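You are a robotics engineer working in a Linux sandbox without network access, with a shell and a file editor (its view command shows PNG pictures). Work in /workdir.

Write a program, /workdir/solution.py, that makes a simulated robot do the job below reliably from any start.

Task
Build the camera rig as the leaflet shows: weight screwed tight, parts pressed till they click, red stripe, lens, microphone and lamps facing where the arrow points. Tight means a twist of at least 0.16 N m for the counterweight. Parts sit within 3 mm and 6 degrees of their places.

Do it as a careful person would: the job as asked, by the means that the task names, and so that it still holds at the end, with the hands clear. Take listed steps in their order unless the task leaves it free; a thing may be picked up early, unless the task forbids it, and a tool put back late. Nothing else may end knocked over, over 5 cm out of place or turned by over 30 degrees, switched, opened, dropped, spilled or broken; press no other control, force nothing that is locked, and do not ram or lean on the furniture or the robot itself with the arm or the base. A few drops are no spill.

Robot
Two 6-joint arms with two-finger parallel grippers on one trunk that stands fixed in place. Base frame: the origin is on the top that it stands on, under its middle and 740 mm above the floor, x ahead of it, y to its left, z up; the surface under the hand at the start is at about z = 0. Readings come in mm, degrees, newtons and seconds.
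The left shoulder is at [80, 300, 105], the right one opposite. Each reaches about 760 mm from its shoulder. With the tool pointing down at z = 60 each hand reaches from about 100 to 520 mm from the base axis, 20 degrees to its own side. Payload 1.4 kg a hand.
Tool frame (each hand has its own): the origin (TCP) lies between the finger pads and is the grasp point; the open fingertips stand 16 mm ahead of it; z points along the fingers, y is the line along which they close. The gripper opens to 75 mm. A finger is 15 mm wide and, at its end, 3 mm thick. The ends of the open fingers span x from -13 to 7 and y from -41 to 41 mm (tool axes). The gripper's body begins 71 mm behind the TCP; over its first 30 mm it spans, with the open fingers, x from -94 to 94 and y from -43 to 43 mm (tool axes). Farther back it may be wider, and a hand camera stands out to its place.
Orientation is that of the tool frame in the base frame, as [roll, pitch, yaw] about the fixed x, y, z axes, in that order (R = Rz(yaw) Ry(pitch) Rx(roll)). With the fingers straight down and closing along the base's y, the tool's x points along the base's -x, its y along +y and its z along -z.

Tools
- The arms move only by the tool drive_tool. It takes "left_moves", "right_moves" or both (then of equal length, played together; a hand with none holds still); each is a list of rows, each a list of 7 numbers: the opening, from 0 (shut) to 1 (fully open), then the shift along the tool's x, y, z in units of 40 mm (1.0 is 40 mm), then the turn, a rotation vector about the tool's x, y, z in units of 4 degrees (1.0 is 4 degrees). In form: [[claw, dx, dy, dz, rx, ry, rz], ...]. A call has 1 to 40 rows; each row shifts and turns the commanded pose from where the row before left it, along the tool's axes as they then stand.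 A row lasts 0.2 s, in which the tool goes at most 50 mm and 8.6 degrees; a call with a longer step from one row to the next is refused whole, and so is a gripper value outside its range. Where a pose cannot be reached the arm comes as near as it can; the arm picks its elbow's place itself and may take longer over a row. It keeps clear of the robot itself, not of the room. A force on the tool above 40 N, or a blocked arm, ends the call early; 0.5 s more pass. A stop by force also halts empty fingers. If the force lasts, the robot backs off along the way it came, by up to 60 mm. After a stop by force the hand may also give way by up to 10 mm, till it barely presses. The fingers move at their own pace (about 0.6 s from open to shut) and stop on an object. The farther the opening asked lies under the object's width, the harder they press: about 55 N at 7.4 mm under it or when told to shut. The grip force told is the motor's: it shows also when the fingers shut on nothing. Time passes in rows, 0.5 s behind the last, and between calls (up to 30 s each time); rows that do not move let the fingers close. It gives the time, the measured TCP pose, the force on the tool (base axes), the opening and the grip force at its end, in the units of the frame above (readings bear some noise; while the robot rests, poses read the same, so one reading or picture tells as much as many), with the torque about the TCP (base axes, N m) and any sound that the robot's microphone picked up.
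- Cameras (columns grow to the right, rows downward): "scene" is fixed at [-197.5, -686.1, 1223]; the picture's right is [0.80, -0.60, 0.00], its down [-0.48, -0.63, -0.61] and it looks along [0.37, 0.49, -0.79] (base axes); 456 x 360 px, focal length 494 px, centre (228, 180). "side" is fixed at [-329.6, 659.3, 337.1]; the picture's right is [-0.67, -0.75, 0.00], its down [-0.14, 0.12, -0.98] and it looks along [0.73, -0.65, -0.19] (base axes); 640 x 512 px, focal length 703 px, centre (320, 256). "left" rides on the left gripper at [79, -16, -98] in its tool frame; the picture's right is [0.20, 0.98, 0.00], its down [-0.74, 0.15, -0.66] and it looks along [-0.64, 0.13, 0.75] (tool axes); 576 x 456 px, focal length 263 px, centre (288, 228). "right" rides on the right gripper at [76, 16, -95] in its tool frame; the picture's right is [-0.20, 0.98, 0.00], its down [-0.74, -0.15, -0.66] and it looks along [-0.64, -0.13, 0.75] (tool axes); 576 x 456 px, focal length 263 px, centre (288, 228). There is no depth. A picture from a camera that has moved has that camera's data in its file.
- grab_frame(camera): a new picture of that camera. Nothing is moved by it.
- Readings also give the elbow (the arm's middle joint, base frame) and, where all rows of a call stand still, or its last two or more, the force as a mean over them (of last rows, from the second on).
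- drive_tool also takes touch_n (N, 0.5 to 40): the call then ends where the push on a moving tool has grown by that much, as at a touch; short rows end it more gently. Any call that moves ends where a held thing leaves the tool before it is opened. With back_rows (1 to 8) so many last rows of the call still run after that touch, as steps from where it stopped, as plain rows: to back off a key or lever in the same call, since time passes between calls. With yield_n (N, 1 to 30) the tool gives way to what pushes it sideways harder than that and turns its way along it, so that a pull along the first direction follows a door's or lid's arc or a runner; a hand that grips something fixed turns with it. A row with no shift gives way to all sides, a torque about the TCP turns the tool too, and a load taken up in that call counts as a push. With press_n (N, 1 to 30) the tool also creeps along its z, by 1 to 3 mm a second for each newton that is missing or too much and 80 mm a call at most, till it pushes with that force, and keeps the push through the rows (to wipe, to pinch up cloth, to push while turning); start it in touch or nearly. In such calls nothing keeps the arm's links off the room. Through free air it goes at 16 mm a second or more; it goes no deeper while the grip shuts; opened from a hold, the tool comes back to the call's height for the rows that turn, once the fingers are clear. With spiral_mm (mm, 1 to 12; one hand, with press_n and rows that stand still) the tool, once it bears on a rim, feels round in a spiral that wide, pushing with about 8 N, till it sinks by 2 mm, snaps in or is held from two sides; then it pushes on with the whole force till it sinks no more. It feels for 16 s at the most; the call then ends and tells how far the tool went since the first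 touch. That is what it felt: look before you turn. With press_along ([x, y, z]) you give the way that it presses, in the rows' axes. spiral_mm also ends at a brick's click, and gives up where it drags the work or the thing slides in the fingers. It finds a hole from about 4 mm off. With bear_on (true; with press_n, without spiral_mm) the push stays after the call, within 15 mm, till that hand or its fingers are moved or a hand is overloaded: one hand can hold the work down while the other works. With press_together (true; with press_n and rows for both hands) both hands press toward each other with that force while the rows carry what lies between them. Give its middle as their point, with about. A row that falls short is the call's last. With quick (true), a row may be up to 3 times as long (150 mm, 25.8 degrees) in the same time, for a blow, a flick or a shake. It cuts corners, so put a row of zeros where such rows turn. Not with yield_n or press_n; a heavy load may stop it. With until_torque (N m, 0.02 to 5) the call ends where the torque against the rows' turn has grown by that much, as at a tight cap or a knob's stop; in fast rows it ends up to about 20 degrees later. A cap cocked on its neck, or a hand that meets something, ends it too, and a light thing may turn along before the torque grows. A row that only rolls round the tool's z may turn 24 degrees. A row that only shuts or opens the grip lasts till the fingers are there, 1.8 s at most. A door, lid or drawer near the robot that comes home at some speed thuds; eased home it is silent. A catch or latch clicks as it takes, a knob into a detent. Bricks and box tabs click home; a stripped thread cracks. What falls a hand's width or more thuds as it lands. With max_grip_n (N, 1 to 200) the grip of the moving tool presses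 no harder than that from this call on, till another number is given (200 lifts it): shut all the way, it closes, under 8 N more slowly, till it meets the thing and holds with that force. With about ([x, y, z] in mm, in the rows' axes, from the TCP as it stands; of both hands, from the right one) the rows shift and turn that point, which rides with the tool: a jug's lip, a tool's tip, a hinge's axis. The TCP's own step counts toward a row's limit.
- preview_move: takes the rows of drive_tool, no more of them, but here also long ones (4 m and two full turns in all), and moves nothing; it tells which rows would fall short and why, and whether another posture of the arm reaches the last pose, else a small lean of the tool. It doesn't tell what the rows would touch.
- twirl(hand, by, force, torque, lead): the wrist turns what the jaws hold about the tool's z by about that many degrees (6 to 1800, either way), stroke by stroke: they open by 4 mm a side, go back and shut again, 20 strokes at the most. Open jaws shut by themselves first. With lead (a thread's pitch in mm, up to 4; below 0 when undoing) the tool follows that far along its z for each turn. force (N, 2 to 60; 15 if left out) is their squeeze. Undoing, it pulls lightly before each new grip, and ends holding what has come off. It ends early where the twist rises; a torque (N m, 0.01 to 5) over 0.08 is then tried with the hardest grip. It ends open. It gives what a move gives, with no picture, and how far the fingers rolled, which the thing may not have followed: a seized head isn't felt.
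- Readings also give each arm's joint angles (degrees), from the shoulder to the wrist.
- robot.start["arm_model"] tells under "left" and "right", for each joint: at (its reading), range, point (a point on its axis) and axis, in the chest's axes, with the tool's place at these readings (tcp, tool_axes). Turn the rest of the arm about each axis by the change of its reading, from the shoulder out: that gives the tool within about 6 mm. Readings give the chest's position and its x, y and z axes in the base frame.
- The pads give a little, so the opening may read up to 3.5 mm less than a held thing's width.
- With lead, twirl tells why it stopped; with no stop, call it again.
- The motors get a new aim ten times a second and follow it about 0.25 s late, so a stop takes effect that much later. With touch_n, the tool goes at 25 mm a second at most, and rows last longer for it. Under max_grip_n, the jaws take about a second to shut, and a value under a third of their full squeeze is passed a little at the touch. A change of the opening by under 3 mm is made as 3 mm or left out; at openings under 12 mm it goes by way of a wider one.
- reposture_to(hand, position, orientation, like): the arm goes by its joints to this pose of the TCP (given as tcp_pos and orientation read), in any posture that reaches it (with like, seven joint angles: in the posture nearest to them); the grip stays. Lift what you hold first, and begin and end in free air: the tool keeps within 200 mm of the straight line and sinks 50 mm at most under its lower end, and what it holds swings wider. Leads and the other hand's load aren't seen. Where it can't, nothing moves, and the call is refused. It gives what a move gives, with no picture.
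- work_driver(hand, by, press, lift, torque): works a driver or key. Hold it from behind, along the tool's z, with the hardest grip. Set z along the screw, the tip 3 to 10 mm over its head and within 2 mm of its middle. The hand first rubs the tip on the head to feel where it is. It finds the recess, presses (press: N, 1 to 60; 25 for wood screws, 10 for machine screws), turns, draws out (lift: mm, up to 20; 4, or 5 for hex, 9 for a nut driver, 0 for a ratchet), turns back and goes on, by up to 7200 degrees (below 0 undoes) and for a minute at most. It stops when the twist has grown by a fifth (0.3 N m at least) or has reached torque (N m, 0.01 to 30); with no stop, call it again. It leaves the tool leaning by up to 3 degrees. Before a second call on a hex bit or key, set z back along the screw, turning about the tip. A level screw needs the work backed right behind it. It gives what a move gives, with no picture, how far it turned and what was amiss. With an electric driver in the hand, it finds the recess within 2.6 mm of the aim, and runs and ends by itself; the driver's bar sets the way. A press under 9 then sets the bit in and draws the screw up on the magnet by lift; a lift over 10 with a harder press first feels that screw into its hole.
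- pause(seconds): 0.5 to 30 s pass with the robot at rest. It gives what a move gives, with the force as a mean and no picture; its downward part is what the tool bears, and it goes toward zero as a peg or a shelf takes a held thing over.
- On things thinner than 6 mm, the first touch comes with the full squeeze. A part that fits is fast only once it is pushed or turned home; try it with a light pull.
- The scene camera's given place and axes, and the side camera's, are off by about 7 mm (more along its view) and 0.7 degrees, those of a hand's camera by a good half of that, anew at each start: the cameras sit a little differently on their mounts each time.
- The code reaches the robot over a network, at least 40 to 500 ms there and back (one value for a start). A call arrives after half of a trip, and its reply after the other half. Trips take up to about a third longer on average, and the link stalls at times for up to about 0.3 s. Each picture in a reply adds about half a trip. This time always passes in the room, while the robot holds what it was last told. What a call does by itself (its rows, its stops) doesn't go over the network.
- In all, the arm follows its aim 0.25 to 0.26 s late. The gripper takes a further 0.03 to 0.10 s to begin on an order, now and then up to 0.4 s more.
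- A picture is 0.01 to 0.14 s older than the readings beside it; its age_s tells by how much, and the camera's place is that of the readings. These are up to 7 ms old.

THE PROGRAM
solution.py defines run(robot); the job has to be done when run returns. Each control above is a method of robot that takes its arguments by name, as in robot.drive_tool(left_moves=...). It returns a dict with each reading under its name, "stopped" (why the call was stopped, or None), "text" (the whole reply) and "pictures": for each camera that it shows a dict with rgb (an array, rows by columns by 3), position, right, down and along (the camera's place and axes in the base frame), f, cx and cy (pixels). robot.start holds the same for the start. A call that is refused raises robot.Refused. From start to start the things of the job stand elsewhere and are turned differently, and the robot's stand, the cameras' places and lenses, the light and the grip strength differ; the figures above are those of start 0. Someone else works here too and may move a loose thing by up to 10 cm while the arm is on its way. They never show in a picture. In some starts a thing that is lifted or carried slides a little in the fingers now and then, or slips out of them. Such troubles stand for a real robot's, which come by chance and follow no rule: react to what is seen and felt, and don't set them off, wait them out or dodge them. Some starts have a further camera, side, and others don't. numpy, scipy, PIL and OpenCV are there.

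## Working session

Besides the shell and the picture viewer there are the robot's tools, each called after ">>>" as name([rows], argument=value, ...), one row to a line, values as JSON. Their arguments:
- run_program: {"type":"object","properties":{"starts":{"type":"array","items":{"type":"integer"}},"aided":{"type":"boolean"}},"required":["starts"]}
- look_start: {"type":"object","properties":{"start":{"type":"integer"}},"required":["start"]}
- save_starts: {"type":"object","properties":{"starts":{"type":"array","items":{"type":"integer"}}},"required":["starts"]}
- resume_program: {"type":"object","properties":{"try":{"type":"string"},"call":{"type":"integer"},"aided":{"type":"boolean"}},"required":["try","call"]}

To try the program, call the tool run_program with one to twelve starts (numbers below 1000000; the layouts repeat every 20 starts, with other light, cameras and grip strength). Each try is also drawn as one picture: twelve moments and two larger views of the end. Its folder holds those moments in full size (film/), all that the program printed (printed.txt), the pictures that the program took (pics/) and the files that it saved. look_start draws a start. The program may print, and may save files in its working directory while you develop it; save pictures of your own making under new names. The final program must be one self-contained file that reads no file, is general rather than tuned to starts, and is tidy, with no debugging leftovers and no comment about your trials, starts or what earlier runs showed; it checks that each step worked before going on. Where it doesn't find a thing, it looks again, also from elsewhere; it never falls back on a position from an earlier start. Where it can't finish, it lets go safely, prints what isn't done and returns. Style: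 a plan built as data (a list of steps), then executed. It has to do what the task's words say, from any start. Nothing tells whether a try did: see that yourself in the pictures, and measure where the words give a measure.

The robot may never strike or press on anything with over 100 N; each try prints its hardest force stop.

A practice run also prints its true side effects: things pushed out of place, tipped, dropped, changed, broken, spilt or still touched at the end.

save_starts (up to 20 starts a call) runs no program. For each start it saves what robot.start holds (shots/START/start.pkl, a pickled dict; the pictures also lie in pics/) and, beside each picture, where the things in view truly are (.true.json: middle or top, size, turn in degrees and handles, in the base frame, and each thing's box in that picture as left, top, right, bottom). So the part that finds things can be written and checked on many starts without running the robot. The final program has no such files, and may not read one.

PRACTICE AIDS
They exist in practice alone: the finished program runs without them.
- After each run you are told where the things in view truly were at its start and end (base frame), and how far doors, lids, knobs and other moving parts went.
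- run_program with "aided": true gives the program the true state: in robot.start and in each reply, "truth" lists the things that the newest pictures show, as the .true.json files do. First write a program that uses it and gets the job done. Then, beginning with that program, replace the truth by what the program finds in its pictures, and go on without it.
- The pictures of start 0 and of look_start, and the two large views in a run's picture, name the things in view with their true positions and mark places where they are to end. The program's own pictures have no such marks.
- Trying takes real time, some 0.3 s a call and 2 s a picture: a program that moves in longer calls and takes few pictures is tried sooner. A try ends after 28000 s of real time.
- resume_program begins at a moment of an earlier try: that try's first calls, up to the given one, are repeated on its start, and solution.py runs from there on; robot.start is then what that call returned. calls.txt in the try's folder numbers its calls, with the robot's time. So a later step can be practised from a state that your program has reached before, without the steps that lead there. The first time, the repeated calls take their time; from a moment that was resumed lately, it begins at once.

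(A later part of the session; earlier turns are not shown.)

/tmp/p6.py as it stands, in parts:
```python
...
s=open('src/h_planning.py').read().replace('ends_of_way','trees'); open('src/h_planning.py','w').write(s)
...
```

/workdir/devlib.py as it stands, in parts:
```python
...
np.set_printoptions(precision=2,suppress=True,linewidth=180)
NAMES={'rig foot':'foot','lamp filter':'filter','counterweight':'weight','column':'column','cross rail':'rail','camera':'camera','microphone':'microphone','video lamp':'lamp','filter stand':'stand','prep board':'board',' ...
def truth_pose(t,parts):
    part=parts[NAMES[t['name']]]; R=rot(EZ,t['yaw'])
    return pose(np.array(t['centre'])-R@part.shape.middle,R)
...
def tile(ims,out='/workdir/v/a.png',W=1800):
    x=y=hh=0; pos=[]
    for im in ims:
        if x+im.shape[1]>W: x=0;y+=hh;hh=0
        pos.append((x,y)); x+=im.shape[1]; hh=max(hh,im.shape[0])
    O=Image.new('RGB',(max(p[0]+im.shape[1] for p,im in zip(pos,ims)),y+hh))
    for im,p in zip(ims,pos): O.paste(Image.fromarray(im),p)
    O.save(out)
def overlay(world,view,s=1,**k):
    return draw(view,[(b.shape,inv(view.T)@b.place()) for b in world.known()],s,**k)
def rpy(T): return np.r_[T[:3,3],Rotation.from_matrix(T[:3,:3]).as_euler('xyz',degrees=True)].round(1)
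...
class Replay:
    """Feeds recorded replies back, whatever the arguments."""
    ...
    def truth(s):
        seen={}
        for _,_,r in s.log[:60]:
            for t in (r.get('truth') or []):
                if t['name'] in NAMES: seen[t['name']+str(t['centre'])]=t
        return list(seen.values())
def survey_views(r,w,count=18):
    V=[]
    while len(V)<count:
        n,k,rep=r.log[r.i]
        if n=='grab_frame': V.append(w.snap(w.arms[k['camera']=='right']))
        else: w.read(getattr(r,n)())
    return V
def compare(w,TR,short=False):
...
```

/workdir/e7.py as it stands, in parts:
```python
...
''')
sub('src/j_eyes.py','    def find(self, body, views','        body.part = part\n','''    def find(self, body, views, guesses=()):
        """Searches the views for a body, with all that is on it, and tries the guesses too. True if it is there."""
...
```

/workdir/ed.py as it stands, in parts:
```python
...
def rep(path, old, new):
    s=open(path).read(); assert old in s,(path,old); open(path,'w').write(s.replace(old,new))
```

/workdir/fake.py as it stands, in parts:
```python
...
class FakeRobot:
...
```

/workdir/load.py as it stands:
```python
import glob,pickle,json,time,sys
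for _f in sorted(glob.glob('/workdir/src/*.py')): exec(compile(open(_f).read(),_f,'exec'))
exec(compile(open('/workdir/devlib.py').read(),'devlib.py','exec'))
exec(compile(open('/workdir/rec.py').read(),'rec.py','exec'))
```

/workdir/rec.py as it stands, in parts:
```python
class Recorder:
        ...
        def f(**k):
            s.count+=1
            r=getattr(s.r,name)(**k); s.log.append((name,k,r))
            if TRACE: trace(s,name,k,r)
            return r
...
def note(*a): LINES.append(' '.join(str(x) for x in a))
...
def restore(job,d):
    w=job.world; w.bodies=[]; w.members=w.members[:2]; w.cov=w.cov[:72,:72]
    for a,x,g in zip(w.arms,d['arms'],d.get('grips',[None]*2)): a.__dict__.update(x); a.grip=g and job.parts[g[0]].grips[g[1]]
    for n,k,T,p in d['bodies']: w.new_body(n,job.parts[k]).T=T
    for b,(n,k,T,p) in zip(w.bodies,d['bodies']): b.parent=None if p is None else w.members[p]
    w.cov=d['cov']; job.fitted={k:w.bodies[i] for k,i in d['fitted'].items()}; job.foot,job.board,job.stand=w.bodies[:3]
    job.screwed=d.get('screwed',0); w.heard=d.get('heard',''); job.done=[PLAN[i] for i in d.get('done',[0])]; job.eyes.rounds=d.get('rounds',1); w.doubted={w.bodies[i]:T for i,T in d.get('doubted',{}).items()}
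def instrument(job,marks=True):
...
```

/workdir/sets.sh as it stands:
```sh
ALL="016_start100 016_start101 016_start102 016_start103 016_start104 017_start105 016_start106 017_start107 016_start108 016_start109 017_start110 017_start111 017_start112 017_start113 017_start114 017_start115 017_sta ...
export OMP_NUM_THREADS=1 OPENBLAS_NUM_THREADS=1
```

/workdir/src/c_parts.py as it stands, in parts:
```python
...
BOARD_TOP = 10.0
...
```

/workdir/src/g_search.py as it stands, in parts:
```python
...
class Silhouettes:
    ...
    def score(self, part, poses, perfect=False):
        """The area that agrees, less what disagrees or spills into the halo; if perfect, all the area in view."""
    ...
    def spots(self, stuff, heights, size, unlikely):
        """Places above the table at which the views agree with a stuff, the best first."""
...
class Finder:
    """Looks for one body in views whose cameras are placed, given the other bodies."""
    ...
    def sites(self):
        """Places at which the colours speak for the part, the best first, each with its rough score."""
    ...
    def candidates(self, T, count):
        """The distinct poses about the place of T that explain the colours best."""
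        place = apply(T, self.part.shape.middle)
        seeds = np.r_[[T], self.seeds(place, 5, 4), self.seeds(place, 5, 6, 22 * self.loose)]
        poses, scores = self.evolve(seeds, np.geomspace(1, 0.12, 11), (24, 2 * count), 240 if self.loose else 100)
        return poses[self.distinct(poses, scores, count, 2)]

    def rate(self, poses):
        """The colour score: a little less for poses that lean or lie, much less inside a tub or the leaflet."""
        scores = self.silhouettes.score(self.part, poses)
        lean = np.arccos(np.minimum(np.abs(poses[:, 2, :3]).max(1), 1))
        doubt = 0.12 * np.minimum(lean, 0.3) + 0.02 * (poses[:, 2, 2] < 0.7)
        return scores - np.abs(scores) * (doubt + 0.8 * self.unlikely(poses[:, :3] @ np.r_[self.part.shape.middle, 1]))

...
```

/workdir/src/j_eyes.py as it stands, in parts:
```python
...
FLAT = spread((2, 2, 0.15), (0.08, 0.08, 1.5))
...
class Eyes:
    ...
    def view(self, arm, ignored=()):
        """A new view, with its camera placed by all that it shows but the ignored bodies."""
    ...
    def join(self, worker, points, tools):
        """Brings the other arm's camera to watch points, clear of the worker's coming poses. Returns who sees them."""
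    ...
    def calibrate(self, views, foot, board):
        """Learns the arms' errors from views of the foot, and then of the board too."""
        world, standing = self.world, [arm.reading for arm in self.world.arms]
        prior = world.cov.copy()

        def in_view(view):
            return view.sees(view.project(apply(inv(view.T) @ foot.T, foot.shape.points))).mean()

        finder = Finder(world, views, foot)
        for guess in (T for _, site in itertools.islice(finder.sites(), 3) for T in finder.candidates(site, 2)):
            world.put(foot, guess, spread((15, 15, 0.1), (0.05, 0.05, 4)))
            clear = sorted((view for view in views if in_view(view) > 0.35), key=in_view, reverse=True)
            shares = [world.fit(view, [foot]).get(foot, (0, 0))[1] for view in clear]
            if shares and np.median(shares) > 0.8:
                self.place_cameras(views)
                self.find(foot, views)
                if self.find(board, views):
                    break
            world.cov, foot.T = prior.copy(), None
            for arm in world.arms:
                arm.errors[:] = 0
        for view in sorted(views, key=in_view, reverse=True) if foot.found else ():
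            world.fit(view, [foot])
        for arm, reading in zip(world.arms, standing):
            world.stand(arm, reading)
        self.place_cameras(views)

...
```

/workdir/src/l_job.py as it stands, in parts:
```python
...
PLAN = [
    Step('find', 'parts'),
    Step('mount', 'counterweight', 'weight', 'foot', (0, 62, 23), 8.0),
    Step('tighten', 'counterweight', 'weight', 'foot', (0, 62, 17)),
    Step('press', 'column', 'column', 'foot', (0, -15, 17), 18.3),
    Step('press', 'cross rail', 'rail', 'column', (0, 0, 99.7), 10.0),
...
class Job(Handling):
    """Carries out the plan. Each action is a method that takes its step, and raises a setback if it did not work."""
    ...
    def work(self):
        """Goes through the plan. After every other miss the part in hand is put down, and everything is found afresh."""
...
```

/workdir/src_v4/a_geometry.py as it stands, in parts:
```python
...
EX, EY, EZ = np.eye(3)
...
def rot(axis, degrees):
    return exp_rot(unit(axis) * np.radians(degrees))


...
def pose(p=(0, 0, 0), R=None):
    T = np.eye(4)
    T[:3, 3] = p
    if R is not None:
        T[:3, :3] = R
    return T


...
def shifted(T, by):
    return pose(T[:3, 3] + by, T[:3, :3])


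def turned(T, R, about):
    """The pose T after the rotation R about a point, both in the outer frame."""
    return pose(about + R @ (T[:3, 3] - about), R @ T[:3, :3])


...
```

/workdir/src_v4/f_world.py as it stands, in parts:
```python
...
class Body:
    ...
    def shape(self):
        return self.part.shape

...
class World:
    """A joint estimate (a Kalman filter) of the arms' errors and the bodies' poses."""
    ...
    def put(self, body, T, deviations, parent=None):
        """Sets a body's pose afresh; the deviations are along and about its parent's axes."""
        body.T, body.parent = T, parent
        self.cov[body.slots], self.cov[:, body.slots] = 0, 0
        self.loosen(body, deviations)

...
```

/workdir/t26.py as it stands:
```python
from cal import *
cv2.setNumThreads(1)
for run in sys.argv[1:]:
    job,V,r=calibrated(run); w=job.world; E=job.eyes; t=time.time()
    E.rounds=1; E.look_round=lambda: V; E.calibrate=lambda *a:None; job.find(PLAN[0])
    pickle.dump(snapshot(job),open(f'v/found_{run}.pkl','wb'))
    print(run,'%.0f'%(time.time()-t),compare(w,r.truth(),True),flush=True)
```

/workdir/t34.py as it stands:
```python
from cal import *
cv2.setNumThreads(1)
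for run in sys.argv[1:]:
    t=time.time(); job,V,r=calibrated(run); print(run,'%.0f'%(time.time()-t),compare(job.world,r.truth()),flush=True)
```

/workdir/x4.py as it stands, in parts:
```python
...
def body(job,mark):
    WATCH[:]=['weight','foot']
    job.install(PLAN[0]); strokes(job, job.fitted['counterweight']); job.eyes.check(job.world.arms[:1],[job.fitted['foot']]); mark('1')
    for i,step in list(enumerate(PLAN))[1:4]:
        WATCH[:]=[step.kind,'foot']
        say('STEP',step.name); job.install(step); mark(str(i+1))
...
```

```bash
cd /workdir; . ./sets.sh; cat > t50.py <<'E'
from cal import *
cv2.setNumThreads(1)
for run in sys.argv[1:]:
    r=Replay(run); job=Job(Recorder(r)); w=job.world; V=survey_views(r,w); foot=job.foot
    t=[t for t in r.truth() if t['name']=='rig foot'][0]; print(run,'truth',t['centre'],t['yaw'])
    F=Finder(w,V,foot)
    print(' spots',[s.tolist() for s in itertools.islice(F.silhouettes.spots(foot.part.skin.main,np.linspace(6,BOARD_TOP+.8*foot.shape.high[2],4),50,F.unlikely),8)])
    for rough,site in itertools.islice(F.sites(),3):
        print(' site',rough,rpy(site),[rpy(T) for T in F.candidates(site,2)])
    T=truth_pose(t,job.parts); print(' score at truth',F.rate(T[None]),F.silhouettes.score(foot.part,T[None],True))
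    w.put(foot,T,FLAT)
    tile([overlay(w,v,.75) for v in V[:4]+V[9:13]])
E
python t50.py 017_start119 017_start118 017_start117; cat o1.txt
```

```text
017_start119 truth [318.0, -20.0, 28.0] -90.0
 spots [[380.0, -66.0], [386.0, 30.0], [362.0, -18.0], [470.0, -60.0], [470.0, 48.0], [428.0, -264.0], [290.0, 258.0], [476.0, 102.0]]
 site 83563.8623437932 [ 340.5  -10.3   10.     0.     0.  -179.3] [array([ 340. ,   -9.9,   10. ,    0. ,    0. , -178.3]), array([339.2, -13.5,  10. ,   0. ,   0. ,   1.4])]
 score at truth [61828.77] [198977.67]
017_start118 truth [325.0, -168.0, 28.0] -90.0
 spots [[398.0, -144.0], [404.0, -210.0], [332.0, -198.0], [344.0, -144.0], [488.0, -132.0], [362.0, -240.0], [488.0, -240.0], [296.0, -162.0]]
 site 23111.858052150645 [ 354.2 -192.7   10.     0.     0.     2.8] [array([ 354.6, -189.8,   10. ,    0. ,    0. ,  176.5]), array([ 359. , -194.7,   10. ,    0. ,    0. ,    3.4])]
 score at truth [-2904.72] [217757.54]
017_start117 truth [318.0, 30.0, 28.0] -90.0
 spots [[386.0, 12.0], [380.0, 66.0], [338.0, 36.0], [320.0, 84.0], [344.0, -18.0], [272.0, 264.0], [362.0, 114.0], [524.0, -276.0]]
 site 28188.88300259089 [333.5  25.7  10.    0.    0.  -85.8] [array([331.2,  25.6,  10. ,   0. ,   0. , -87.2]), array([333.3,  24.8,  10. ,   0. ,   0. ,  85.6])]
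 score at truth [15117.28] [203030.72]
```

View /workdir/v/a.png

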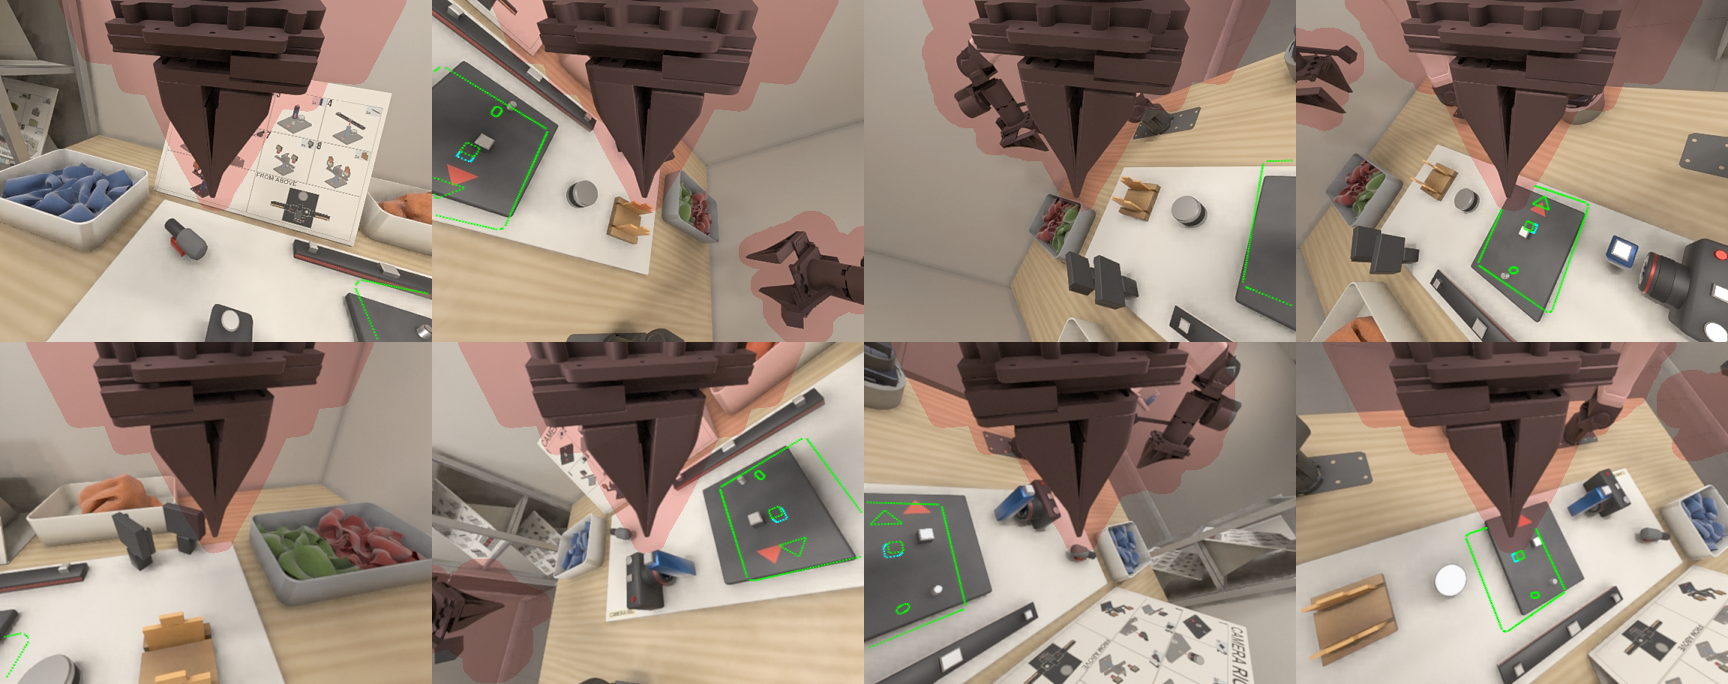

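```bash
cd /workdir; for d in src_v2 src_v3; do echo == $d; grep -n -A32 "def calibrate" $d/*.py | cut -d- -f3- | head -40; done; grep -n "SPREAD" -A2 src/e_arm.py | head -30; cat o1.txt; ps aux | grep t23 | head -3
```

```text
== src_v2
src_v2/j_eyes.py:93:    def calibrate(self, views, foot, board):
        """Learns the arms' errors from views of the foot, and then of the board too."""
        world, standing = self.world, [arm.reading for arm in self.world.arms]
        prior = world.cov.copy()

        def in_view(view):
            return view.sees(view.project(apply(inv(view.T) @ foot.T, foot.shape.points))).mean()

        for guess in Finder(world, views, foot).candidates(4):
            world.put(foot, guess, spread((15, 15, 0.1), (0.05, 0.05, 4)))
            clear = sorted((view for view in views if in_view(view) > 0.35), key=in_view, reverse=True)
            shares = [world.fit(view, [foot]).get(foot, (0, 0))[1] for view in clear]
            if shares and np.median(shares) > 0.8:
                break
            world.cov = prior.copy()
            for arm in world.arms:
                arm.errors[:] = 0
        else:
            raise Failure('the foot was not found')
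        self.place_cameras(views)
        self.find(foot, views)
        if not self.find(board, views):
            raise Failure('the board was not found')
        for view in sorted(views, key=in_view, reverse=True):
            world.fit(view, [foot])
        for arm, reading in zip(world.arms, standing):
            world.stand(arm, reading)
        self.place_cameras(views)

    def find(self, body, views, guesses=None):
        """Searches the views for a body, near the guesses if there are any. True if it is there."""
        finder = Finder(self.world, views, body)
        found = finder.best(finder.candidates(5) if guesses is None else guesses)
== src_v3
src_v3/j_eyes.py:130:    def calibrate(self, views, foot, board):
        """Learns the arms' errors from views of the foot, and then of the board too."""
        world, standing = self.world, [arm.reading for arm in self.world.arms]
        prior = world.cov.copy()

        def in_view(view):
            return view.sees(view.project(apply(inv(view.T) @ foot.T, foot.shape.points))).mean()

        for guess in Finder(world, views, foot).candidates(4):
            world.put(foot, guess, spread((15, 15, 0.1), (0.05, 0.05, 4)))
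            clear = sorted((view for view in views if in_view(view) > 0.35), key=in_view, reverse=True)
            shares = [world.fit(view, [foot]).get(foot, (0, 0))[1] for view in clear]
            if shares and np.median(shares) > 0.8:
                self.place_cameras(views)
                self.find(foot, views)
                if self.find(board, views):
                    break
            world.cov, foot.T = prior.copy(), None
            for arm in world.arms:
                arm.errors[:] = 0
        for view in sorted(views, key=in_view, reverse=True) if foot.found else ():
            world.fit(view, [foot])
        for arm, reading in zip(world.arms, standing):
            world.stand(arm, reading)
        self.place_cameras(views)

    def find(self, body, views, guesses=()):
        """Searches the views for a body, with all that is on it, and tries the guesses too. True if it is there."""
        part, solids = body.part, self.world.solids(body)
        if len(solids) > len(part.shape.solids):
            body.part = Part(solids)
        finder = Finder(self.world, views, body)
        found = finder.best(guesses) if len(guesses) and not part.exact else finder.search(guesses)
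116:    REST_SPREAD = spread(0.8, 0.2)
117:    SPREAD = np.r_[(1.5, 1.5, 1.5, 3.5, 3, 3), (0, 0.12, 0.12, 0.4, 0.4, 0.4), (0, 0.2, 0.2, 0.25, 0.25, 0.25),
118:                   spread(15, 0.5), spread(4, 0.5), REST_SPREAD]
119-
120-    def __init__(self, name, start):
--
125:        self.errors = np.zeros(len(self.SPREAD))
126-        self.slots = self.grip = None
127-        self.reading = tool_reading(start, name)
agent     6967  0.0  0.0   7696  3232 ?        S    08:40   0:00 timeout 500 python t23.py 1
agent     7104  0.0  0.0   4320  2652 ?        S    08:41   0:00 grep t23
```

```bash
cd /workdir; . ./sets.sh; cat > t51.py <<'E'
from cal import *
cv2.setNumThreads(1)
_fit=World.fit
def fit(self,view,doubtful=(),ignored=()):
    s=_fit(self,view,doubtful,ignored); f=self.bodies[0]
    print('%s%.0f/%.2f'%(view.arm.name[0],*s.get(f,(0,0))),end=' '); return s
World.fit=fit
_put=World.put
def put(self,body,T,*a,**k):
    print('\n put',body.name,rpy(T),end=' '); return _put(self,body,T,*a,**k)
World.put=put
for run in sys.argv[1:]:
    r=Replay(run); job=Job(Recorder(r)); w=job.world; V=survey_views(r,w); t=time.time()
    job.eyes.calibrate(V,job.foot,job.board); print('\n',run,'%.0f'%(time.time()-t),compare(w,r.truth()))
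E
python t51.py 017_start117 017_start119; sed -n 1,75p src/c_parts.py | grep -n "foot" -A6 | head -30; grep -n "foot" -A8 src/c_parts.py | head -30
```

```text
 put foot [331.2  25.6  10.    0.    0.  -87.2] l160/0.92 r128/1.00 r255/0.99 l187/1.00 r130/0.99 l212/0.99 r206/0.99 l81/0.83 r110/0.99 l115/1.00 l80/0.90 r82/0.99 r77/0.99 
 put foot [319.   31.   10.   -0.   -0.  -89.9] 
 put board [353.7  28.6   0.    0.    0.   90. ] l160/0.91 r255/0.98 r128/1.00 l191/1.00 l213/0.99 r138/0.99 r206/0.99 r121/0.99 r60/0.99 l120/1.00 l47/0.94 r47/0.97 l48/0.96 l71/0.96 l91/1.00 r18/1.00 l0/0.00 r0/0.00 
 017_start117 9 foot:1.0 boar:0.4 stand:MISSING

 put foot [ 340.    -9.9   10.     0.     0.  -178.3] l130/0.11 r131/0.14 l176/0.26 r178/0.28 l222/0.10 r206/0.20 r115/0.20 l106/0.17 r122/0.59 r114/0.68 l114/0.55 l91/0.57 l132/0.73 r174/0.00 
 put foot [339.2 -13.5  10.    0.    0.    1.4] l125/0.16 r139/0.12 l167/0.36 r185/0.19 l216/0.05 r194/0.33 r117/0.23 r108/0.27 l94/0.04 r107/0.66 l130/0.00 l165/0.58 l77/0.67 r123/0.02 
 017_start119 3 foot:MISSING board:MISSING stand:MISSING
104:        'foot': Part([box(149.6, 179.6, (-1, 17), 'black', 3.6), *peg(0, -15, (17, 35.3), 14, 14),
105-                      lathe([(17, 4.3), (30, 4.3), (31, 3.3)], 'steel', (0, 62), sides=12), Solid(arrow, 'red')]),
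106-        'weight': Part([lathe([(0, 23), (1, 24), (30, 24), (32, 22)], 'steel'),
107-                        lathe([(8.2, 24.2), (24, 24.2)], 'black')],
108-                       [Grip((0, 0, 20), EY, 48, shallow=(0, 6))], turns=24),
109-        'column': Part([box(25.3, 25.3, (0, 99.4), 'blue', 1), *peg(0, 0, (99.4, 109.7), 16, 16)],
110-                       [Grip((0, 0, 78), EY, 26, shallow=(0, 7))], turns=4, crown=(0, 0, 109.7)),
111-        'rail': Part([box(280, 30, (-0.3, 16.1), 'black', 2.4), *peg(0, 0, (16.1, 24.5), 21.5, 15.8),
112-                      *peg(115, 0, (16.1, 27.8), 12, 12), *peg(-115, 0, (16.1, 27.8), 12, 12),
```

```bash
cd /workdir; . ./sets.sh; cat ed.py; python - <<'E'
from ed import *
rep('src/j_eyes.py',"""        for guess in (T for _, site in itertools.islice(finder.sites(), 3) for T in finder.candidates(site, 2)):
""","""        guesses = (finder.candidates(site, 1)[0] for _, site in itertools.islice(finder.sites(), 3))
        for guess in (T @ pose(R=rot(EZ, yaw)) for T in guesses for yaw in (0, 90, 180, 270, 30, 60, 120, 150)):
""")
E
echo 'ALL="$ALL $(for k in 0 1 2 3 4 5 6 7 8 9; do echo -n "018_start12$k "; done)"' >> sets.sh; . ./sets.sh; rm v/cal_*.pkl; cat o1.txt | tail -5; timeout 560 python t34.py $ALL
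```

```text
def sub(path, a, b, new):
    s=open(path).read(); i=s.index(a); j=s.index(b,i) if b else len(s)
    open(path,'w').write(s[:i]+new+s[j:])
def rep(path, old, new):
    s=open(path).read(); assert old in s,(path,old); open(path,'w').write(s.replace(old,new))
1 318 649 90
016_start100 12 foot:0.9 boar:1.0 stand:MISSING
016_start101 9 foot:0.9 boar:0.4 stand:MISSING
016_start102 11 foot:0.9 boar:1.1 stand:MISSING
016_start103 11 foot:0.9 boar:0.7 stand:MISSING
016_start104 8 foot:0.9 boar:0.5 stand:MISSING
017_start105 10 foot:0.9 boar:0.3 stand:MISSING
016_start106 11 foot:0.9 boar:1.3 stand:MISSING
017_start107 12 foot:0.9 boar:0.2 stand:MISSING
016_start108 9 foot:0.9 boar:0.3 stand:MISSING
016_start109 8 foot:0.9 boar:0.5 stand:MISSING
017_start110 8 foot:0.9 boar:0.3 stand:MISSING
017_start111 11 foot:1.0 boar:1.0 stand:MISSING
017_start112 10 foot:0.9 boar:1.0 stand:MISSING
017_start113 12 foot:0.9 boar:0.2 stand:MISSING
017_start114 9 foot:0.9 boar:0.3 stand:MISSING
017_start115 9 foot:1.0 boar:1.0 stand:MISSING
017_start116 10 foot:0.9 boar:0.9 stand:MISSING
017_start117 11 foot:1.0 boar:0.4 stand:MISSING
017_start118 8 foot:0.9 boar:0.4 stand:MISSING
017_start119 10 foot:0.9 boar:0.8 stand:MISSING
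007_start0 10 foot:1.0 boar:1.6 stand:MISSING
007_start3 9 foot:0.9 boar:0.5 stand:MISSING
008_start1 9 foot:0.9 boar:0.2 stand:MISSING
015_start1 9 foot:0.9 boar:0.2 stand:MISSING
015_start2 13 foot:0.9 boar:0.8 stand:MISSING
018_start120 11 foot:1.0 boar:1.4 stand:MISSING
018_start121 12 foot:0.9 boar:0.2 stand:MISSING
018_start122 12 foot:1.0 boar:1.1 stand:MISSING
018_start123 11 foot:1.0 boar:0.4 stand:MISSING
018_start124 7 foot:0.9 boar:0.3 stand:MISSING
018_start125 7 foot:0.9 boar:0.2 stand:MISSING
018_start126 10 foot:1.0 boar:0.4 stand:MISSING
018_start127 10 foot:1.0 boar:0.2 stand:MISSING
018_start128 9 foot:0.9 boar:0.5 stand:MISSING
018_start129 10 foot:0.9 boar:0.2 stand:MISSING
```

```bash
cd /workdir; . ./sets.sh; cat rec.py; sed -n 1,100p src/c_parts.py; sed -n 112,141p src/c_parts.py; (python t26.py $ALL > o3.txt 2>&1 &)
```

```text
class Recorder:
    def __init__(s,robot,start=None,count=0):
        s.r=robot; s.start=start or robot.start; s.Refused=robot.Refused; s.log=[('start',{},s.start)]; s.count=count; s.truth={}
    def __getattr__(s,name):
        def f(**k):
            s.count+=1
            r=getattr(s.r,name)(**k); s.log.append((name,k,r))
            if TRACE: trace(s,name,k,r)
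            return r
        return f
    def save(s): pickle.dump(s.log,open('log.pkl','wb'))
TRACE=True; LINES=[]; CHECKS=[]
def note(*a): LINES.append(' '.join(str(x) for x in a))
def say(*a): note(*a); print(*a)
USUAL=('clock','left_','right_','left joints','right joints','chest ','truth')
def extra(r): return ' | '.join(l for l in r['text'].split('\n') if l.strip() and not l.startswith(USUAL))[:300]
WATCH=[]
def watch(r,h):
    out=''
    for n in filter(None,WATCH):
        c=[t for t in r.get('truth') or [] if NAMES.get(t['name'])==n]
        if c:
            t=min(c,key=lambda t:norm(np.subtract(t['centre'],r[h+'_tcp_pos']))); out+=' {%s %d %d %d y%d t%d}'%(n[:4],*t['centre'],t['yaw'],t['tilt'])
    return out
def trace(s,name,k,r):
    if name=='grab_frame': return
    h=k.get('hand') or ('left' if 'left_moves' in k else 'right'); o={a:b for a,b in k.items() if 'moves' not in a and a not in('hand','press_along')}
    note('  #%d'%s.count,name[:5],h[0],len(k.get(h+'_moves',[])),o or '',r[h+'_tcp_pos'],'F',r.get(h+'_mean force',r[h+'_contact_force']),'o',r[h+'_opening'],*(['M',r[h+'_moment']] if o or WATCH[:1]==['weight'] else []),extra(r).replace('; the commanded pose is now the measured one','').replace('stopped in row','STOP'),watch(r,h))
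def snapshot(job):
    w=job.world; key={id(p):k for k,p in job.parts.items()}
    def grip(a):
        return next(((k,p.grips.index(a.grip)) for k,p in job.parts.items() if a.grip in p.grips),None)
    return dict(start=w.robot.start,count=w.robot.count,cov=w.cov.copy(),arms=[{k:(v.copy() if hasattr(v,'copy') else v) for k,v in a.__dict__.items() if k!='grip'} for a in w.arms],
        grips=[grip(a) for a in w.arms],done=[PLAN.index(s) for s in job.done],screwed=job.screwed,heard=w.heard,rounds=job.eyes.rounds,doubted={w.bodies.index(b):T for b,T in w.doubted.items()},
        bodies=[(b.name,key[id(b.part)],None if b.T is None else b.T.copy(),None if b.parent is None else w.members.index(b.parent)) for b in w.bodies],fitted={k:w.bodies.index(b) for k,b in job.fitted.items()})
def restore(job,d):
    w=job.world; w.bodies=[]; w.members=w.members[:2]; w.cov=w.cov[:72,:72]
    for a,x,g in zip(w.arms,d['arms'],d.get('grips',[None]*2)): a.__dict__.update(x); a.grip=g and job.parts[g[0]].grips[g[1]]
    for n,k,T,p in d['bodies']: w.new_body(n,job.parts[k]).T=T
    for b,(n,k,T,p) in zip(w.bodies,d['bodies']): b.parent=None if p is None else w.members[p]
    w.cov=d['cov']; job.fitted={k:w.bodies[i] for k,i in d['fitted'].items()}; job.foot,job.board,job.stand=w.bodies[:3]
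    job.screwed=d.get('screwed',0); w.heard=d.get('heard',''); job.done=[PLAN[i] for i in d.get('done',[0])]; job.eyes.rounds=d.get('rounds',1); w.doubted={w.bodies[i]:T for i,T in d.get('doubted',{}).items()}
def instrument(job,marks=True):
    w=job.world; fit=w.fit
    def traced(view,hinted=(),ignored=()):
        doubtful=[b for b in w.known() if b.held and b not in ignored]; before={b:b.T for b in doubtful}; shown=fit(view,hinted,ignored)
        if job.done: note('  #%d look'%w.robot.count,view.arm.name[0],' '.join('%s:%.0f/%.2f'%(b.name[:4],*v) for b,v in shown.items() if v[0]>8),*['| d%s %s'%(b.name[:4],dd(difference(before[b],b.T)).round(1).tolist()) for b in doubtful])
        return shown
    w.fit=traced
    check=job.eyes.check
    def traced_check(arms,bodies,*a,**k):
        before={b:b.T for b in bodies}; d=snapshot(job); d.pop('start'); CHECKS.append((d,[w.arms.index(a) for a in arms],[w.bodies.index(b) for b in bodies]))
        try: return check(arms,bodies,*a,**k)
        finally:
            tr=w.robot.log[-1][2].get('truth') or []
            for b in bodies:
                c=[t for t in tr if NAMES.get(t['name'])==b.name]; t=min(c,key=lambda t:norm(b.middle()-t['centre'])) if c else None
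                note('     CHECK',b.name,'moved',dd(difference(before[b],b.T)).round(1).tolist(),'est',np.r_[b.middle(),rpy(b.place())[3:]].round(1).tolist(),*(['true',t['centre'],'y',t['yaw'],'t',t['tilt']] if t else []))
    job.eyes.check=traced_check
    enter=job.enter
    def traced_enter(body,base,T,depth):
        enter(body,base,T,depth); note('     ENTERED',dd(difference(base.place()@T,body.place())).round(1).tolist(),'of',depth)
    job.enter=traced_enter
    def wrap(name,after=None):
        f=getattr(job,name)
        def g(*a):
            if a and isinstance(a[0],Step): WATCH[:]=[a[0].kind,'foot']; note('STEP',a[0].action,a[0].name,'#%d'%w.robot.count)
            elif len(a)==1: note(' LEG',name,a[0].name,'#%d'%w.robot.count)
            elif a:
                leg=a[1]; WATCH[0:1]=[a[0].name]
                note(' LEG',name,a[0].name,leg.arm.name,'grip',list(dict.fromkeys(a[0].part.grips)).index(leg.grip),'tilt %.0f cost %.1f'%(angle_between(leg.hold[:3,2],-EZ),leg.cost),'last'*leg.last,'#%d'%w.robot.count)
            else: note('RECOVER #%d'%w.robot.count,[b.name for b in w.doubted])
            try: r=f(*a)
            except Exception as e:
                if not a or isinstance(a[0],Step): note('SETBACK #%d'%w.robot.count,repr(e))
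                raise
            if name in('find','recover'): note('WORLD',' '.join('%s%s'%(b.name[:4],np.r_[b.middle(),rpy(b.place())[3:]].round().astype(int).tolist() if b.found else '?') for b in w.bodies))
            if marks and (not a or isinstance(a[0],Step)):
                d=snapshot(job); d['done']+=[PLAN.index(s) for s in a]; pickle.dump(d,open('ck_%d.pkl'%w.robot.count,'wb')); note('CHECKPOINT #%d'%w.robot.count)
            return r
        setattr(job,name,g)
    for name in ('find','mount','tighten','press','slide','inspect','take','put_down','hand_over','line_up','recover','press_on_top','put_away'): wrap(name)
def dev_run(robot,body=Job.work,checkpoint=None):
    import traceback
    d=pickle.load(open(checkpoint,'rb')) if checkpoint else None; t0=time.time()
    robot=Recorder(robot,*((d['start'],d['count']) if d else ())); job=Job(robot)
    if d: restore(job,d); job.world.read(robot.pause(seconds=0.5))
    instrument(job)
    try: body(job)
    except Exception: say(traceback.format_exc()[-900:])
    say('calls',robot.count,'cpu %.0f wall %.0f'%(time.process_time(),time.time()-t0))
    pickle.dump(CHECKS,open('checks.pkl','wb')); robot.save(); open('trace.txt','w').write('\n'.join(LINES)+'\n')


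# ---------------------------------------------------------------- the things on the table

BOARD_TOP = 10.0
SLOTS = ((0, -25, 4), (0, 25, 4))


class Grip:
    """A way to pinch a part: the pads' middle, the axis they close along and the width there.

    shallow lists how far the pads may stay back. step is the angle between the tilts that are tried."""

    def __init__(self, point, axis, width, cost=0.0, shallow=(0, 4, 8), step=15):
        self.point, self.axis, self.width = np.array(point, float), axis, width
        self.cost, self.shallow, self.step = cost, shallow, step

    def opening(self, room):
        """How far to open the fingers, given the room that the narrowest opening would leave outside them."""
        return min(self.width + np.clip(room + 4, 8, 24), FULL_OPENING)

    def poses(self):
        """Tool poses in the part's frame, all round the closing axis, each with its cost."""
        for tilt, flip, back in itertools.product(np.arange(-180, 180, self.step), (1, -1), self.shallow):
            z, y = rot(self.axis, tilt) @ -EZ, flip * self.axis
            yield (pose(self.point - back * z, np.c_[cross(y, z), y, z]),
                   self.cost + 0.08 * back + 0.5 * (min(abs(tilt), 90) / 60) ** 2)


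class Part:
    """A kind of thing, in its own frame: x is its width, -y its front, z = 0 its underside."""

    def __init__(self, solids, grips=(), turns=1, crown=None, guards=None):
        """turns is its symmetry about z, and crown the place on its top where it may be pressed.

        guards stand for a roughly known thing when keeping clear of it."""
        self.shape, self.crown = Shape(solids), crown
        self.symmetries = np.array([pose(R=rot(EZ, 360 * k / turns)) for k in range(turns)])
        self.exact = guards is None
        self.boxes = guards or [(pose(), s.corners.min(0), s.corners.max(0), s.rounding) for s in solids]
        self.skin = Skin(self.shape)
        points = np.r_[self.skin.points, self.shape.rims[::8], self.shape.corners[::1 + len(self.shape.corners) // 60]]
        self.balls = np.pad(np.maximum(points, (-np.inf, -np.inf, 0)), ((0, 0), (0, 1)))
        grasps = [(grip, T, cost) for grip in grips for T, cost in grip.poses() if self.admits(grip, T, -T[:3, 2])]
        self.rises = np.array([self.admits(grip, T, EZ) for grip, T, _ in grasps])
        self.grips = [grip for grip, _, _ in grasps]
        self.grasps = np.array([T for _, T, _ in grasps])
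        self.costs = np.array([cost for _, _, cost in grasps])

    def admits(self, grip, T, way):
        """Whether the hand can come to this grasp from a direction and shut without meeting the part elsewhere."""
        for opening, back in ((grip.width + 5, 0), *((grip.opening(room), back) for room in (0, 20) for back in (15, 35))):
            balls = carried(shifted(T, back * way), hand_balls(opening))
            if (self.shape.clearance(balls[:, :3]) - balls[:, 3]).min() < 1.5:
                return False
        return True

    def stray(self, A, B):
        """How far any point of the part lies apart at two poses, leaving its symmetry aside."""
        points = carried(B @ self.symmetries, self.balls)[..., :3]
        return np.linalg.norm(points - apply(A, self.balls[:, :3]), axis=2).max(1).min()

    def with_grasp(self, hold, grip):
        """This part with one more grasp, listed last."""
        part = copy.copy(self)
        part.grips, part.grasps = self.grips + [grip], np.r_[self.grasps, [hold]]
        part.rises, part.costs = np.r_[self.rises, self.admits(grip, hold, EZ)], np.r_[self.costs, 0]
        return part

    def room_beside(self, hold, grip):
        """For each grasp, the gap between that hand and another one that has the part at a pose."""
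        other, room = carried(hold, hand_balls(grip.opening(6))), np.full(len(self.grasps), -1.0)
        for own in dict.fromkeys(self.grips):
            index = np.flatnonzero([own is each for each in self.grips] & (self.grasps[:, :3, 2] @ hold[:3, 2] < 0.3))
            room[index] = apart(carried(self.grasps[index], hand_balls(own.opening(6))), other)
        return np.minimum(room, 15)


def tub(length, height, cloth):
    """A tub with a heap of cloth in it, which has a colour but no edges to go by."""
    bends = [(np.sign(np.cos(t)), np.sign(np.sin(t)), t) for t in np.radians(np.arange(12) * 30 + 15)]
    rings = [[(sx * (length / 2 - 20) + r * np.cos(t), sy * 63 + r * np.sin(t), z) for sx, sy, t in bends]
             for r, z in ((16, 0), (20.7, height))]
    heap = box(120, 100, (height - 2, height + 1), cloth)
    heap.edges = heap.edges[:0]
    guards = [(pose(), (-x, -y, 0), (x, y, z), 4) for x, y, z in
              ((length / 2 - 1, 70, height), (length / 2 - 13, 82, height), (length / 2 - 45, 60, 2 * height - 22))]
    return Part([Solid(rings, 'plastic'), heap], turns=2, guards=guards)


def leaflet():
    face = Solid([[(x, 0, 0), (x, 150, 265), (x, 153, 263), (x, 4, 0)] for x in (-210, 210)], 'print')
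    return Part([face], guards=[(pose(R=rot(EX, -29.5)), (-210, 0, 0), (210, 60, 305), 8)])


def make_parts():
    arrow = [[(0, -76.6, z), (16.3, -55.5, z), (-16.3, -55.5, z)] for z in (16.8, 17.2)]
    channels = [box(sorted((side * x0, side * x1)), (-12.3, y), (40.3, 87.8), 'black')
                for side in (-1, 1) for x0, x1, y in ((31.8, 35, -3.8), (27, 31.8, -9.5))]
    stand = [box(80, 84, (0, 4), 'brown'), box(80, (-42, -27.3), (4, 16), 'brown'),
                      *peg(115, 0, (16.1, 27.8), 12, 12), *peg(-115, 0, (16.1, 27.8), 12, 12),
                      box(278.6, (-15.2, -14.8), (5.8, 10.2), 'red')],
                     [Grip((0, 0, 17), EY, 30, shallow=(1.5, 4, 7))], crown=(0, 0, 24.5)),
        'camera': Part([box(100, (-20.3, 19.5), (0, 65.4), 'black', 4.5), *peg(0, -0.4, (65.4, 73.5), 12, 12),
                        lathe([(65.4, 7.8), (70.2, 7.8)], 'mirror', (35.4, 1.6), sides=16),
                        lathe([(70.2, 7.8), (71.2, 6.8)], 'steel', (35.4, 1.6), sides=16),
                        lathe([(65.4, 3.9), (68.4, 3.9)], 'red', (-36, -4.5), sides=12),
                        lathe([(-20.3, 24.7), (-58, 24.7)], 'black', (8.2, 34.4), 'y'),
                        lathe([(-54, 25), (-51.4, 25)], 'red', (8.2, 34.4), 'y')],
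                       [Grip((-33, 0, 50), EY, 40, shallow=(0, 8)), Grip((8.2, -38, 38), EX, 50, 0.5, shallow=(0,))],
                       crown=(0, -0.4, 73.5)),
        'microphone': Part([box(21.4, 29, (0, 19), 'red', 1),
                            lathe([(-44.3, 10.7), (-37.4, 14.8), (-3.3, 14.8)], 'foam', (0, 29.8), 'y', 16),
                            lathe([(-3.3, 10.4), (31.4, 10.4)], 'black', (0, 29.8), 'y', 16)],
                           [Grip((0, -12, 30), EX, 30, shallow=(0, 6)), Grip((0, 10, 26), EX, 21, shallow=(0, 6))],
                           crown=(0, 6, 40.2)),
        'lamp': Part([box(27.5, 27.5, (0, 40.3), 'black', 1.5), box(69.8, (-3.8, 11.9), (40.3, 96), 'black', 1.8),
                      box(58.6, (-4.2, -3.8), (44.3, 91.8), 'panel'), *channels,
                      box(70, (-12.3, -3.8), (40.3, 43.8), 'black')],
                     [Grip((0, 4, 84), EY, 16, shallow=(0, 6)), Grip((0, 0, 20), EX, 27.5, 0.3, shallow=(0, 6)),
                      Grip((0, 0, 20), EY, 27.5, 0.3, shallow=(0, 6)), Grip((0, 2, 72), EX, 70, 1.5, shallow=(0, 8))],
                     crown=(0, 4, 96)),
        'filter': Part([box(62, 4, (0, 54.4), 'orange'), box(23.4, 4, (54.4, 69.8), 'orange')],
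                       [Grip((0, 0, 67), EY, 4, shallow=(0, 4), step=7.5), Grip((0, 0, 68), EX, 23.4, shallow=(4, 8), step=7.5),
                        Grip((24, 0, 40), EY, 4, shallow=(0,), step=7.5), Grip((0, 0, 6), EY, 4, shallow=(0,)),
                        Grip((0, 0, 42), EX, 62, 0.5, shallow=(4,), step=7.5)], turns=2),
        'stand': Part(stand, turns=2),
        'leaflet': leaflet(),
        'laundry tub': tub(280, 70, 'orange'), 'towel tub': tub(220, 60, 'blue'), 'napkin tub': tub(280, 60, 'cloth'),
    }
```

```bash
cd /workdir; cat t23.py fake.py truthworld.py; cat o3.txt
```

```text
from fake import *
for k in map(int,sys.argv[1:]):
    LINES.clear(); job,f=fake_job(k); t=time.time()
    try: job.work()
    finally: open('v/trace%d.txt'%k,'w').write('\n'.join(LINES))
    print(k,job.world.robot.count,round(f.clock),round(time.time()-t))
from truthworld import *
class FakeRobot:
    class Refused(Exception): pass
    def __init__(s,start): s.start=start; s.T={h:tool_reading(start,h) for h in('left','right')}; s.o={'left':75.,'right':75.}; s.job=None; s.clock=0; s.least={}
    def reply(s,**k):
        r=dict(stopped=None,text='',**k)
        for h,T in s.T.items():
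            r.update({h+'_tcp_pos':T[:3,3].round(2).tolist(),h+'_orientation':Rotation.from_matrix(T[:3,:3]).as_euler('xyz',degrees=True).tolist(),h+'_opening':s.o[h],h+'_contact_force':[0,0,0],h+'_moment':[0,0,0],h+'_grip_force':0})
        return r
    def pause(s,seconds): return s.reply()
    def drive_tool(s,**k):
        extra={}
        for a in s.job.world.arms:
            rows=k.get(a.name+'_moves',[]); assert len(rows)<=40
            for row in rows:
                assert norm(row[1:4])*40<=50 and norm(row[4:])*4<=8.6 and 0<=row[0]<=1,row
                T=nudged(s.T[a.name],np.r_[np.array(row[1:4])*40,np.radians(np.array(row[4:])*4)]); s.clock+=.2
                q=solve_joints(inv(a.given_base)@T)
                if np.minimum(q-JOINT_RANGES[:,0],JOINT_RANGES[:,1]-q).min()<-1:
                    r=s.reply(); r['text']='out of reach %s'%q.round(); say('   OUT OF REACH',a.name,q.round()); return r
                s.T[a.name]=T
            if rows:
                claw=rows[-1][0]*75; held=s.job.world.held_by(a)
                if claw>0: s.o[a.name]=claw
                elif not held and len(rows)==1 and not any(rows[0]) and s.o[a.name]>3: s.o[a.name]=a.grip.width-.4 if 'max_grip_n' in k else 47.5
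                elif not held and s.o[a.name]!=47.5 and max(map(norm,rows))>.2: s.o[a.name]=0.
                if len(rows)==2 and rows[0]==rows[1] and any(rows[0][1:]): extra['heard']='snap'
        s.clock+=.7
        r=s.reply(**extra)
        if 'until_torque' in k: s.n=getattr(s,'n',0)+1
        if getattr(s,'n',0)>5: r['left_moment']=r['right_moment']=[0,0,.5]
        return r
    def grab_frame(s,camera):
        w=s.job.world; a=w.arms[camera=='right']; p=dict(s.start['pictures'][camera]); C=s.T[camera]@a.given_mount
        true=a.place(s.T[camera])@a.mount; img=np.zeros((456*2,576*2,3),np.uint8); img[:]=COLOURS['other']; polys=[]
        for b in w.known():
            T=inv(true)@b.place()
            for so in b.shape.solids:
                for pl,f in zip(so.planes,so.faces):
                    P=apply(T,so.swollen(f,pl[:3]))
                    if (T[:3,:3]@pl[:3])@P[0]>=0: continue
                    Q=[]
                    for u,v in zip(P,np.roll(P,-1,0)):
                        if u[2]>10: Q.append(u)
                        if (u[2]>10)!=(v[2]>10): Q.append(u+(v-u)*(10-u[2])/(v[2]-u[2]))
                    if len(Q)>2: Q=np.array(Q); polys.append(({'board':1e5,'foot':1e4*(so is b.shape.solids[0])}.get(b.name,0)+norm(P.mean(0)),Q,PALETTE[so.stuff]))
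        for d,Q,c in sorted(polys,key=lambda x:-x[0]):
            cv2.fillConvexPoly(img,(((Q[:,:2]/Q[:,2:]*p['f']+[p['cx'],p['cy']])*2-.5)*16).round().astype(np.int32),c.tolist(),cv2.LINE_8,4)
        p.update(rgb=cv2.resize(img,(576,456),interpolation=cv2.INTER_AREA),position=C[:3,3],right=C[:3,0],down=C[:3,1],along=C[:3,2])
        return dict(stopped=None,text='',pictures={camera:p})
def fake_job(k):
    f=FakeRobot(pickle.load(open(f'/workdir/shots/{k}/start.pkl','rb'))); job=Job(Recorder(f)); f.job=job; w=job.world
    B=truth_world(k,job.parts).bodies
    for b in B:
        w.put(getattr(job,b.name) if b.name in('foot','board','stand') else w.new_body(b.name,b.part),b.T,FLAT/3)
    for b in w.bodies:
        if b.name=='filter' and job.stand.found: w.put(b,inv(job.stand.T)@b.T,FLAT/3,job.stand)
    w.cov[:72,:72]*=0.01; job.done=PLAN[:1]; job.eyes.rounds=1
    for a in w.arms: a.claw=0; job.hands.follow(a,[a.joints(),HOME,mirrored(a,PARKED)])
    instrument(job,False); return job,f
from load import *
class Fake:
    def __init__(s,k): s.start=pickle.load(open(f'/workdir/shots/{k}/start.pkl','rb'))
def truth_list(k):
    T={}
    for f in glob.glob(f'/workdir/shots/{k}/pics/*.true.json'):
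        for t in json.load(open(f))['things']:
            if t['name'] in NAMES: T[t['name']+str(t['centre'])]=t
    return list(T.values())
def truth_world(k,P):
    w=World(Fake(k))
    for t in truth_list(k):
        n=NAMES[t['name']]
        if n=='tub': part=P['long tub' if t['size'][0]>250 else 'short tub']
        else: part=P[n]
        R=rot(EZ,t['yaw']); mid=part.shape.middle
        if n=='leaflet': mid=np.array((0,96.5,133))
        if t['tilt']>80: R=R@(rot(EX,90) if t['centre'][2]<20 else rot(EY,90))
        T=pose(np.array(t['centre'])-R@mid,R)
        if n=='tub': T[2,3]=0
        if n in('lamp','weight','camera') and 3<t['tilt']<80: T[2,3]=10 if n=='lamp' else T[2,3]
        w.put(w.new_body(n,part),T,FLAT)
    if not any(b.name=='board' for b in w.bodies):
        f=[b for b in w.bodies if b.name=='foot'][0]
        w.put(w.new_body('board',P['board']),pose(f.T[:3,3]+(35,0,-10),rot(EZ,-90)),FLAT)
    return w
```

```bash
cd /workdir; . ./sets.sh; cat > t52.py <<'E'
# planning-only runs from found worlds; SW=probability of a swing in the fingers
import cal, os
from fake import *
cv2.setNumThreads(1)
SW=float(os.environ.get('SW',0)); SEED=int(os.environ.get('SEED',0))
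def blind_job(run):
    d=pickle.load(open(f'v/found_{run}.pkl','rb')); f=FakeRobot(d['start']); job=Job(Recorder(f)); f.job=job; restore(job,d); w=job.world; job.done=PLAN[:1]
    for a in w.arms: f.T[a.name]=a.reading; a.claw=0; f.o[a.name]=0.
    rng=np.random.default_rng(SEED); E=job.eyes
    def check(arms,bodies,*a):
        for b in bodies:
            if b.held and rng.random()<SW:
                b.T=shifted(turned(b.T,rot(EY,rng.normal(0,16)),np.zeros(3)),rng.normal(0,3,3)*(1,0,1)); note('   SWING',b.name)
        return []
    E.check=check; E.follow=lambda *a:True; E.view=lambda *a:None; E.look_again=lambda *a:w.doubted.clear(); job.inspect=lambda s:None
    instrument(job,False); return job,f
if __name__=='__main__':
  for run in sys.argv[1:]:
    LINES.clear(); job,f=blind_job(run); t=time.time()
    try: job.work()
    except Exception:
        import traceback; print(traceback.format_exc()[-600:])
    open(f'v/plan_{run}.txt','w').write('\n'.join(LINES))
    legs=''.join({'take':'t','put_down':'p','hand_over':'H','press_on_top':'P','put_away':'A'}.get(l.split()[1],'') if l.startswith(' LEG') else ' ' if l.startswith('STEP') else '~' if 'SWING' in l else '' for l in LINES)
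    print(run,job.world.robot.count,'clock %.0f cpu %.0f'%(f.clock,time.time()-t),legs,flush=True)
E
sleep 200; cat o3.txt; timeout 370 python t52.py 016_start100 016_start103 016_start101
```

```text
016_start100 26 
016_start101 28 
016_start102 28 
016_start103 38 came![366, -106, 0, 121, 20]
016_start104 25 
017_start105 36 lamp![-350, -7, -4, 122, 167]
016_start106 33 leaflet:MISSING weig![1, -2, -1, 0, 140]
016_start100 238 clock 632 cpu 26  t  t t tP tpt t tpt t tH 
Setback: no way was found to bring the camera.
Setback: no way was found to bring the camera.
Setback: no way was found to bring the camera.
Setback: no way was found to bring the camera.
Setback: no way was found to bring the camera.
Setback: no way was found to bring the camera.
Setback: no way was found to bring the camera.
Not done: press the camera.
Not done: press the microphone.
Not done: press the first lamp.
Not done: press the second lamp.
Not done: slide the first filter.
Not done: slide the second filter.
Not done: inspect the rig.
016_start103 81 clock 241 cpu 29  t  t t       
016_start101 239 clock 643 cpu 26  t  t t tP tpt t tpt t tH 
```

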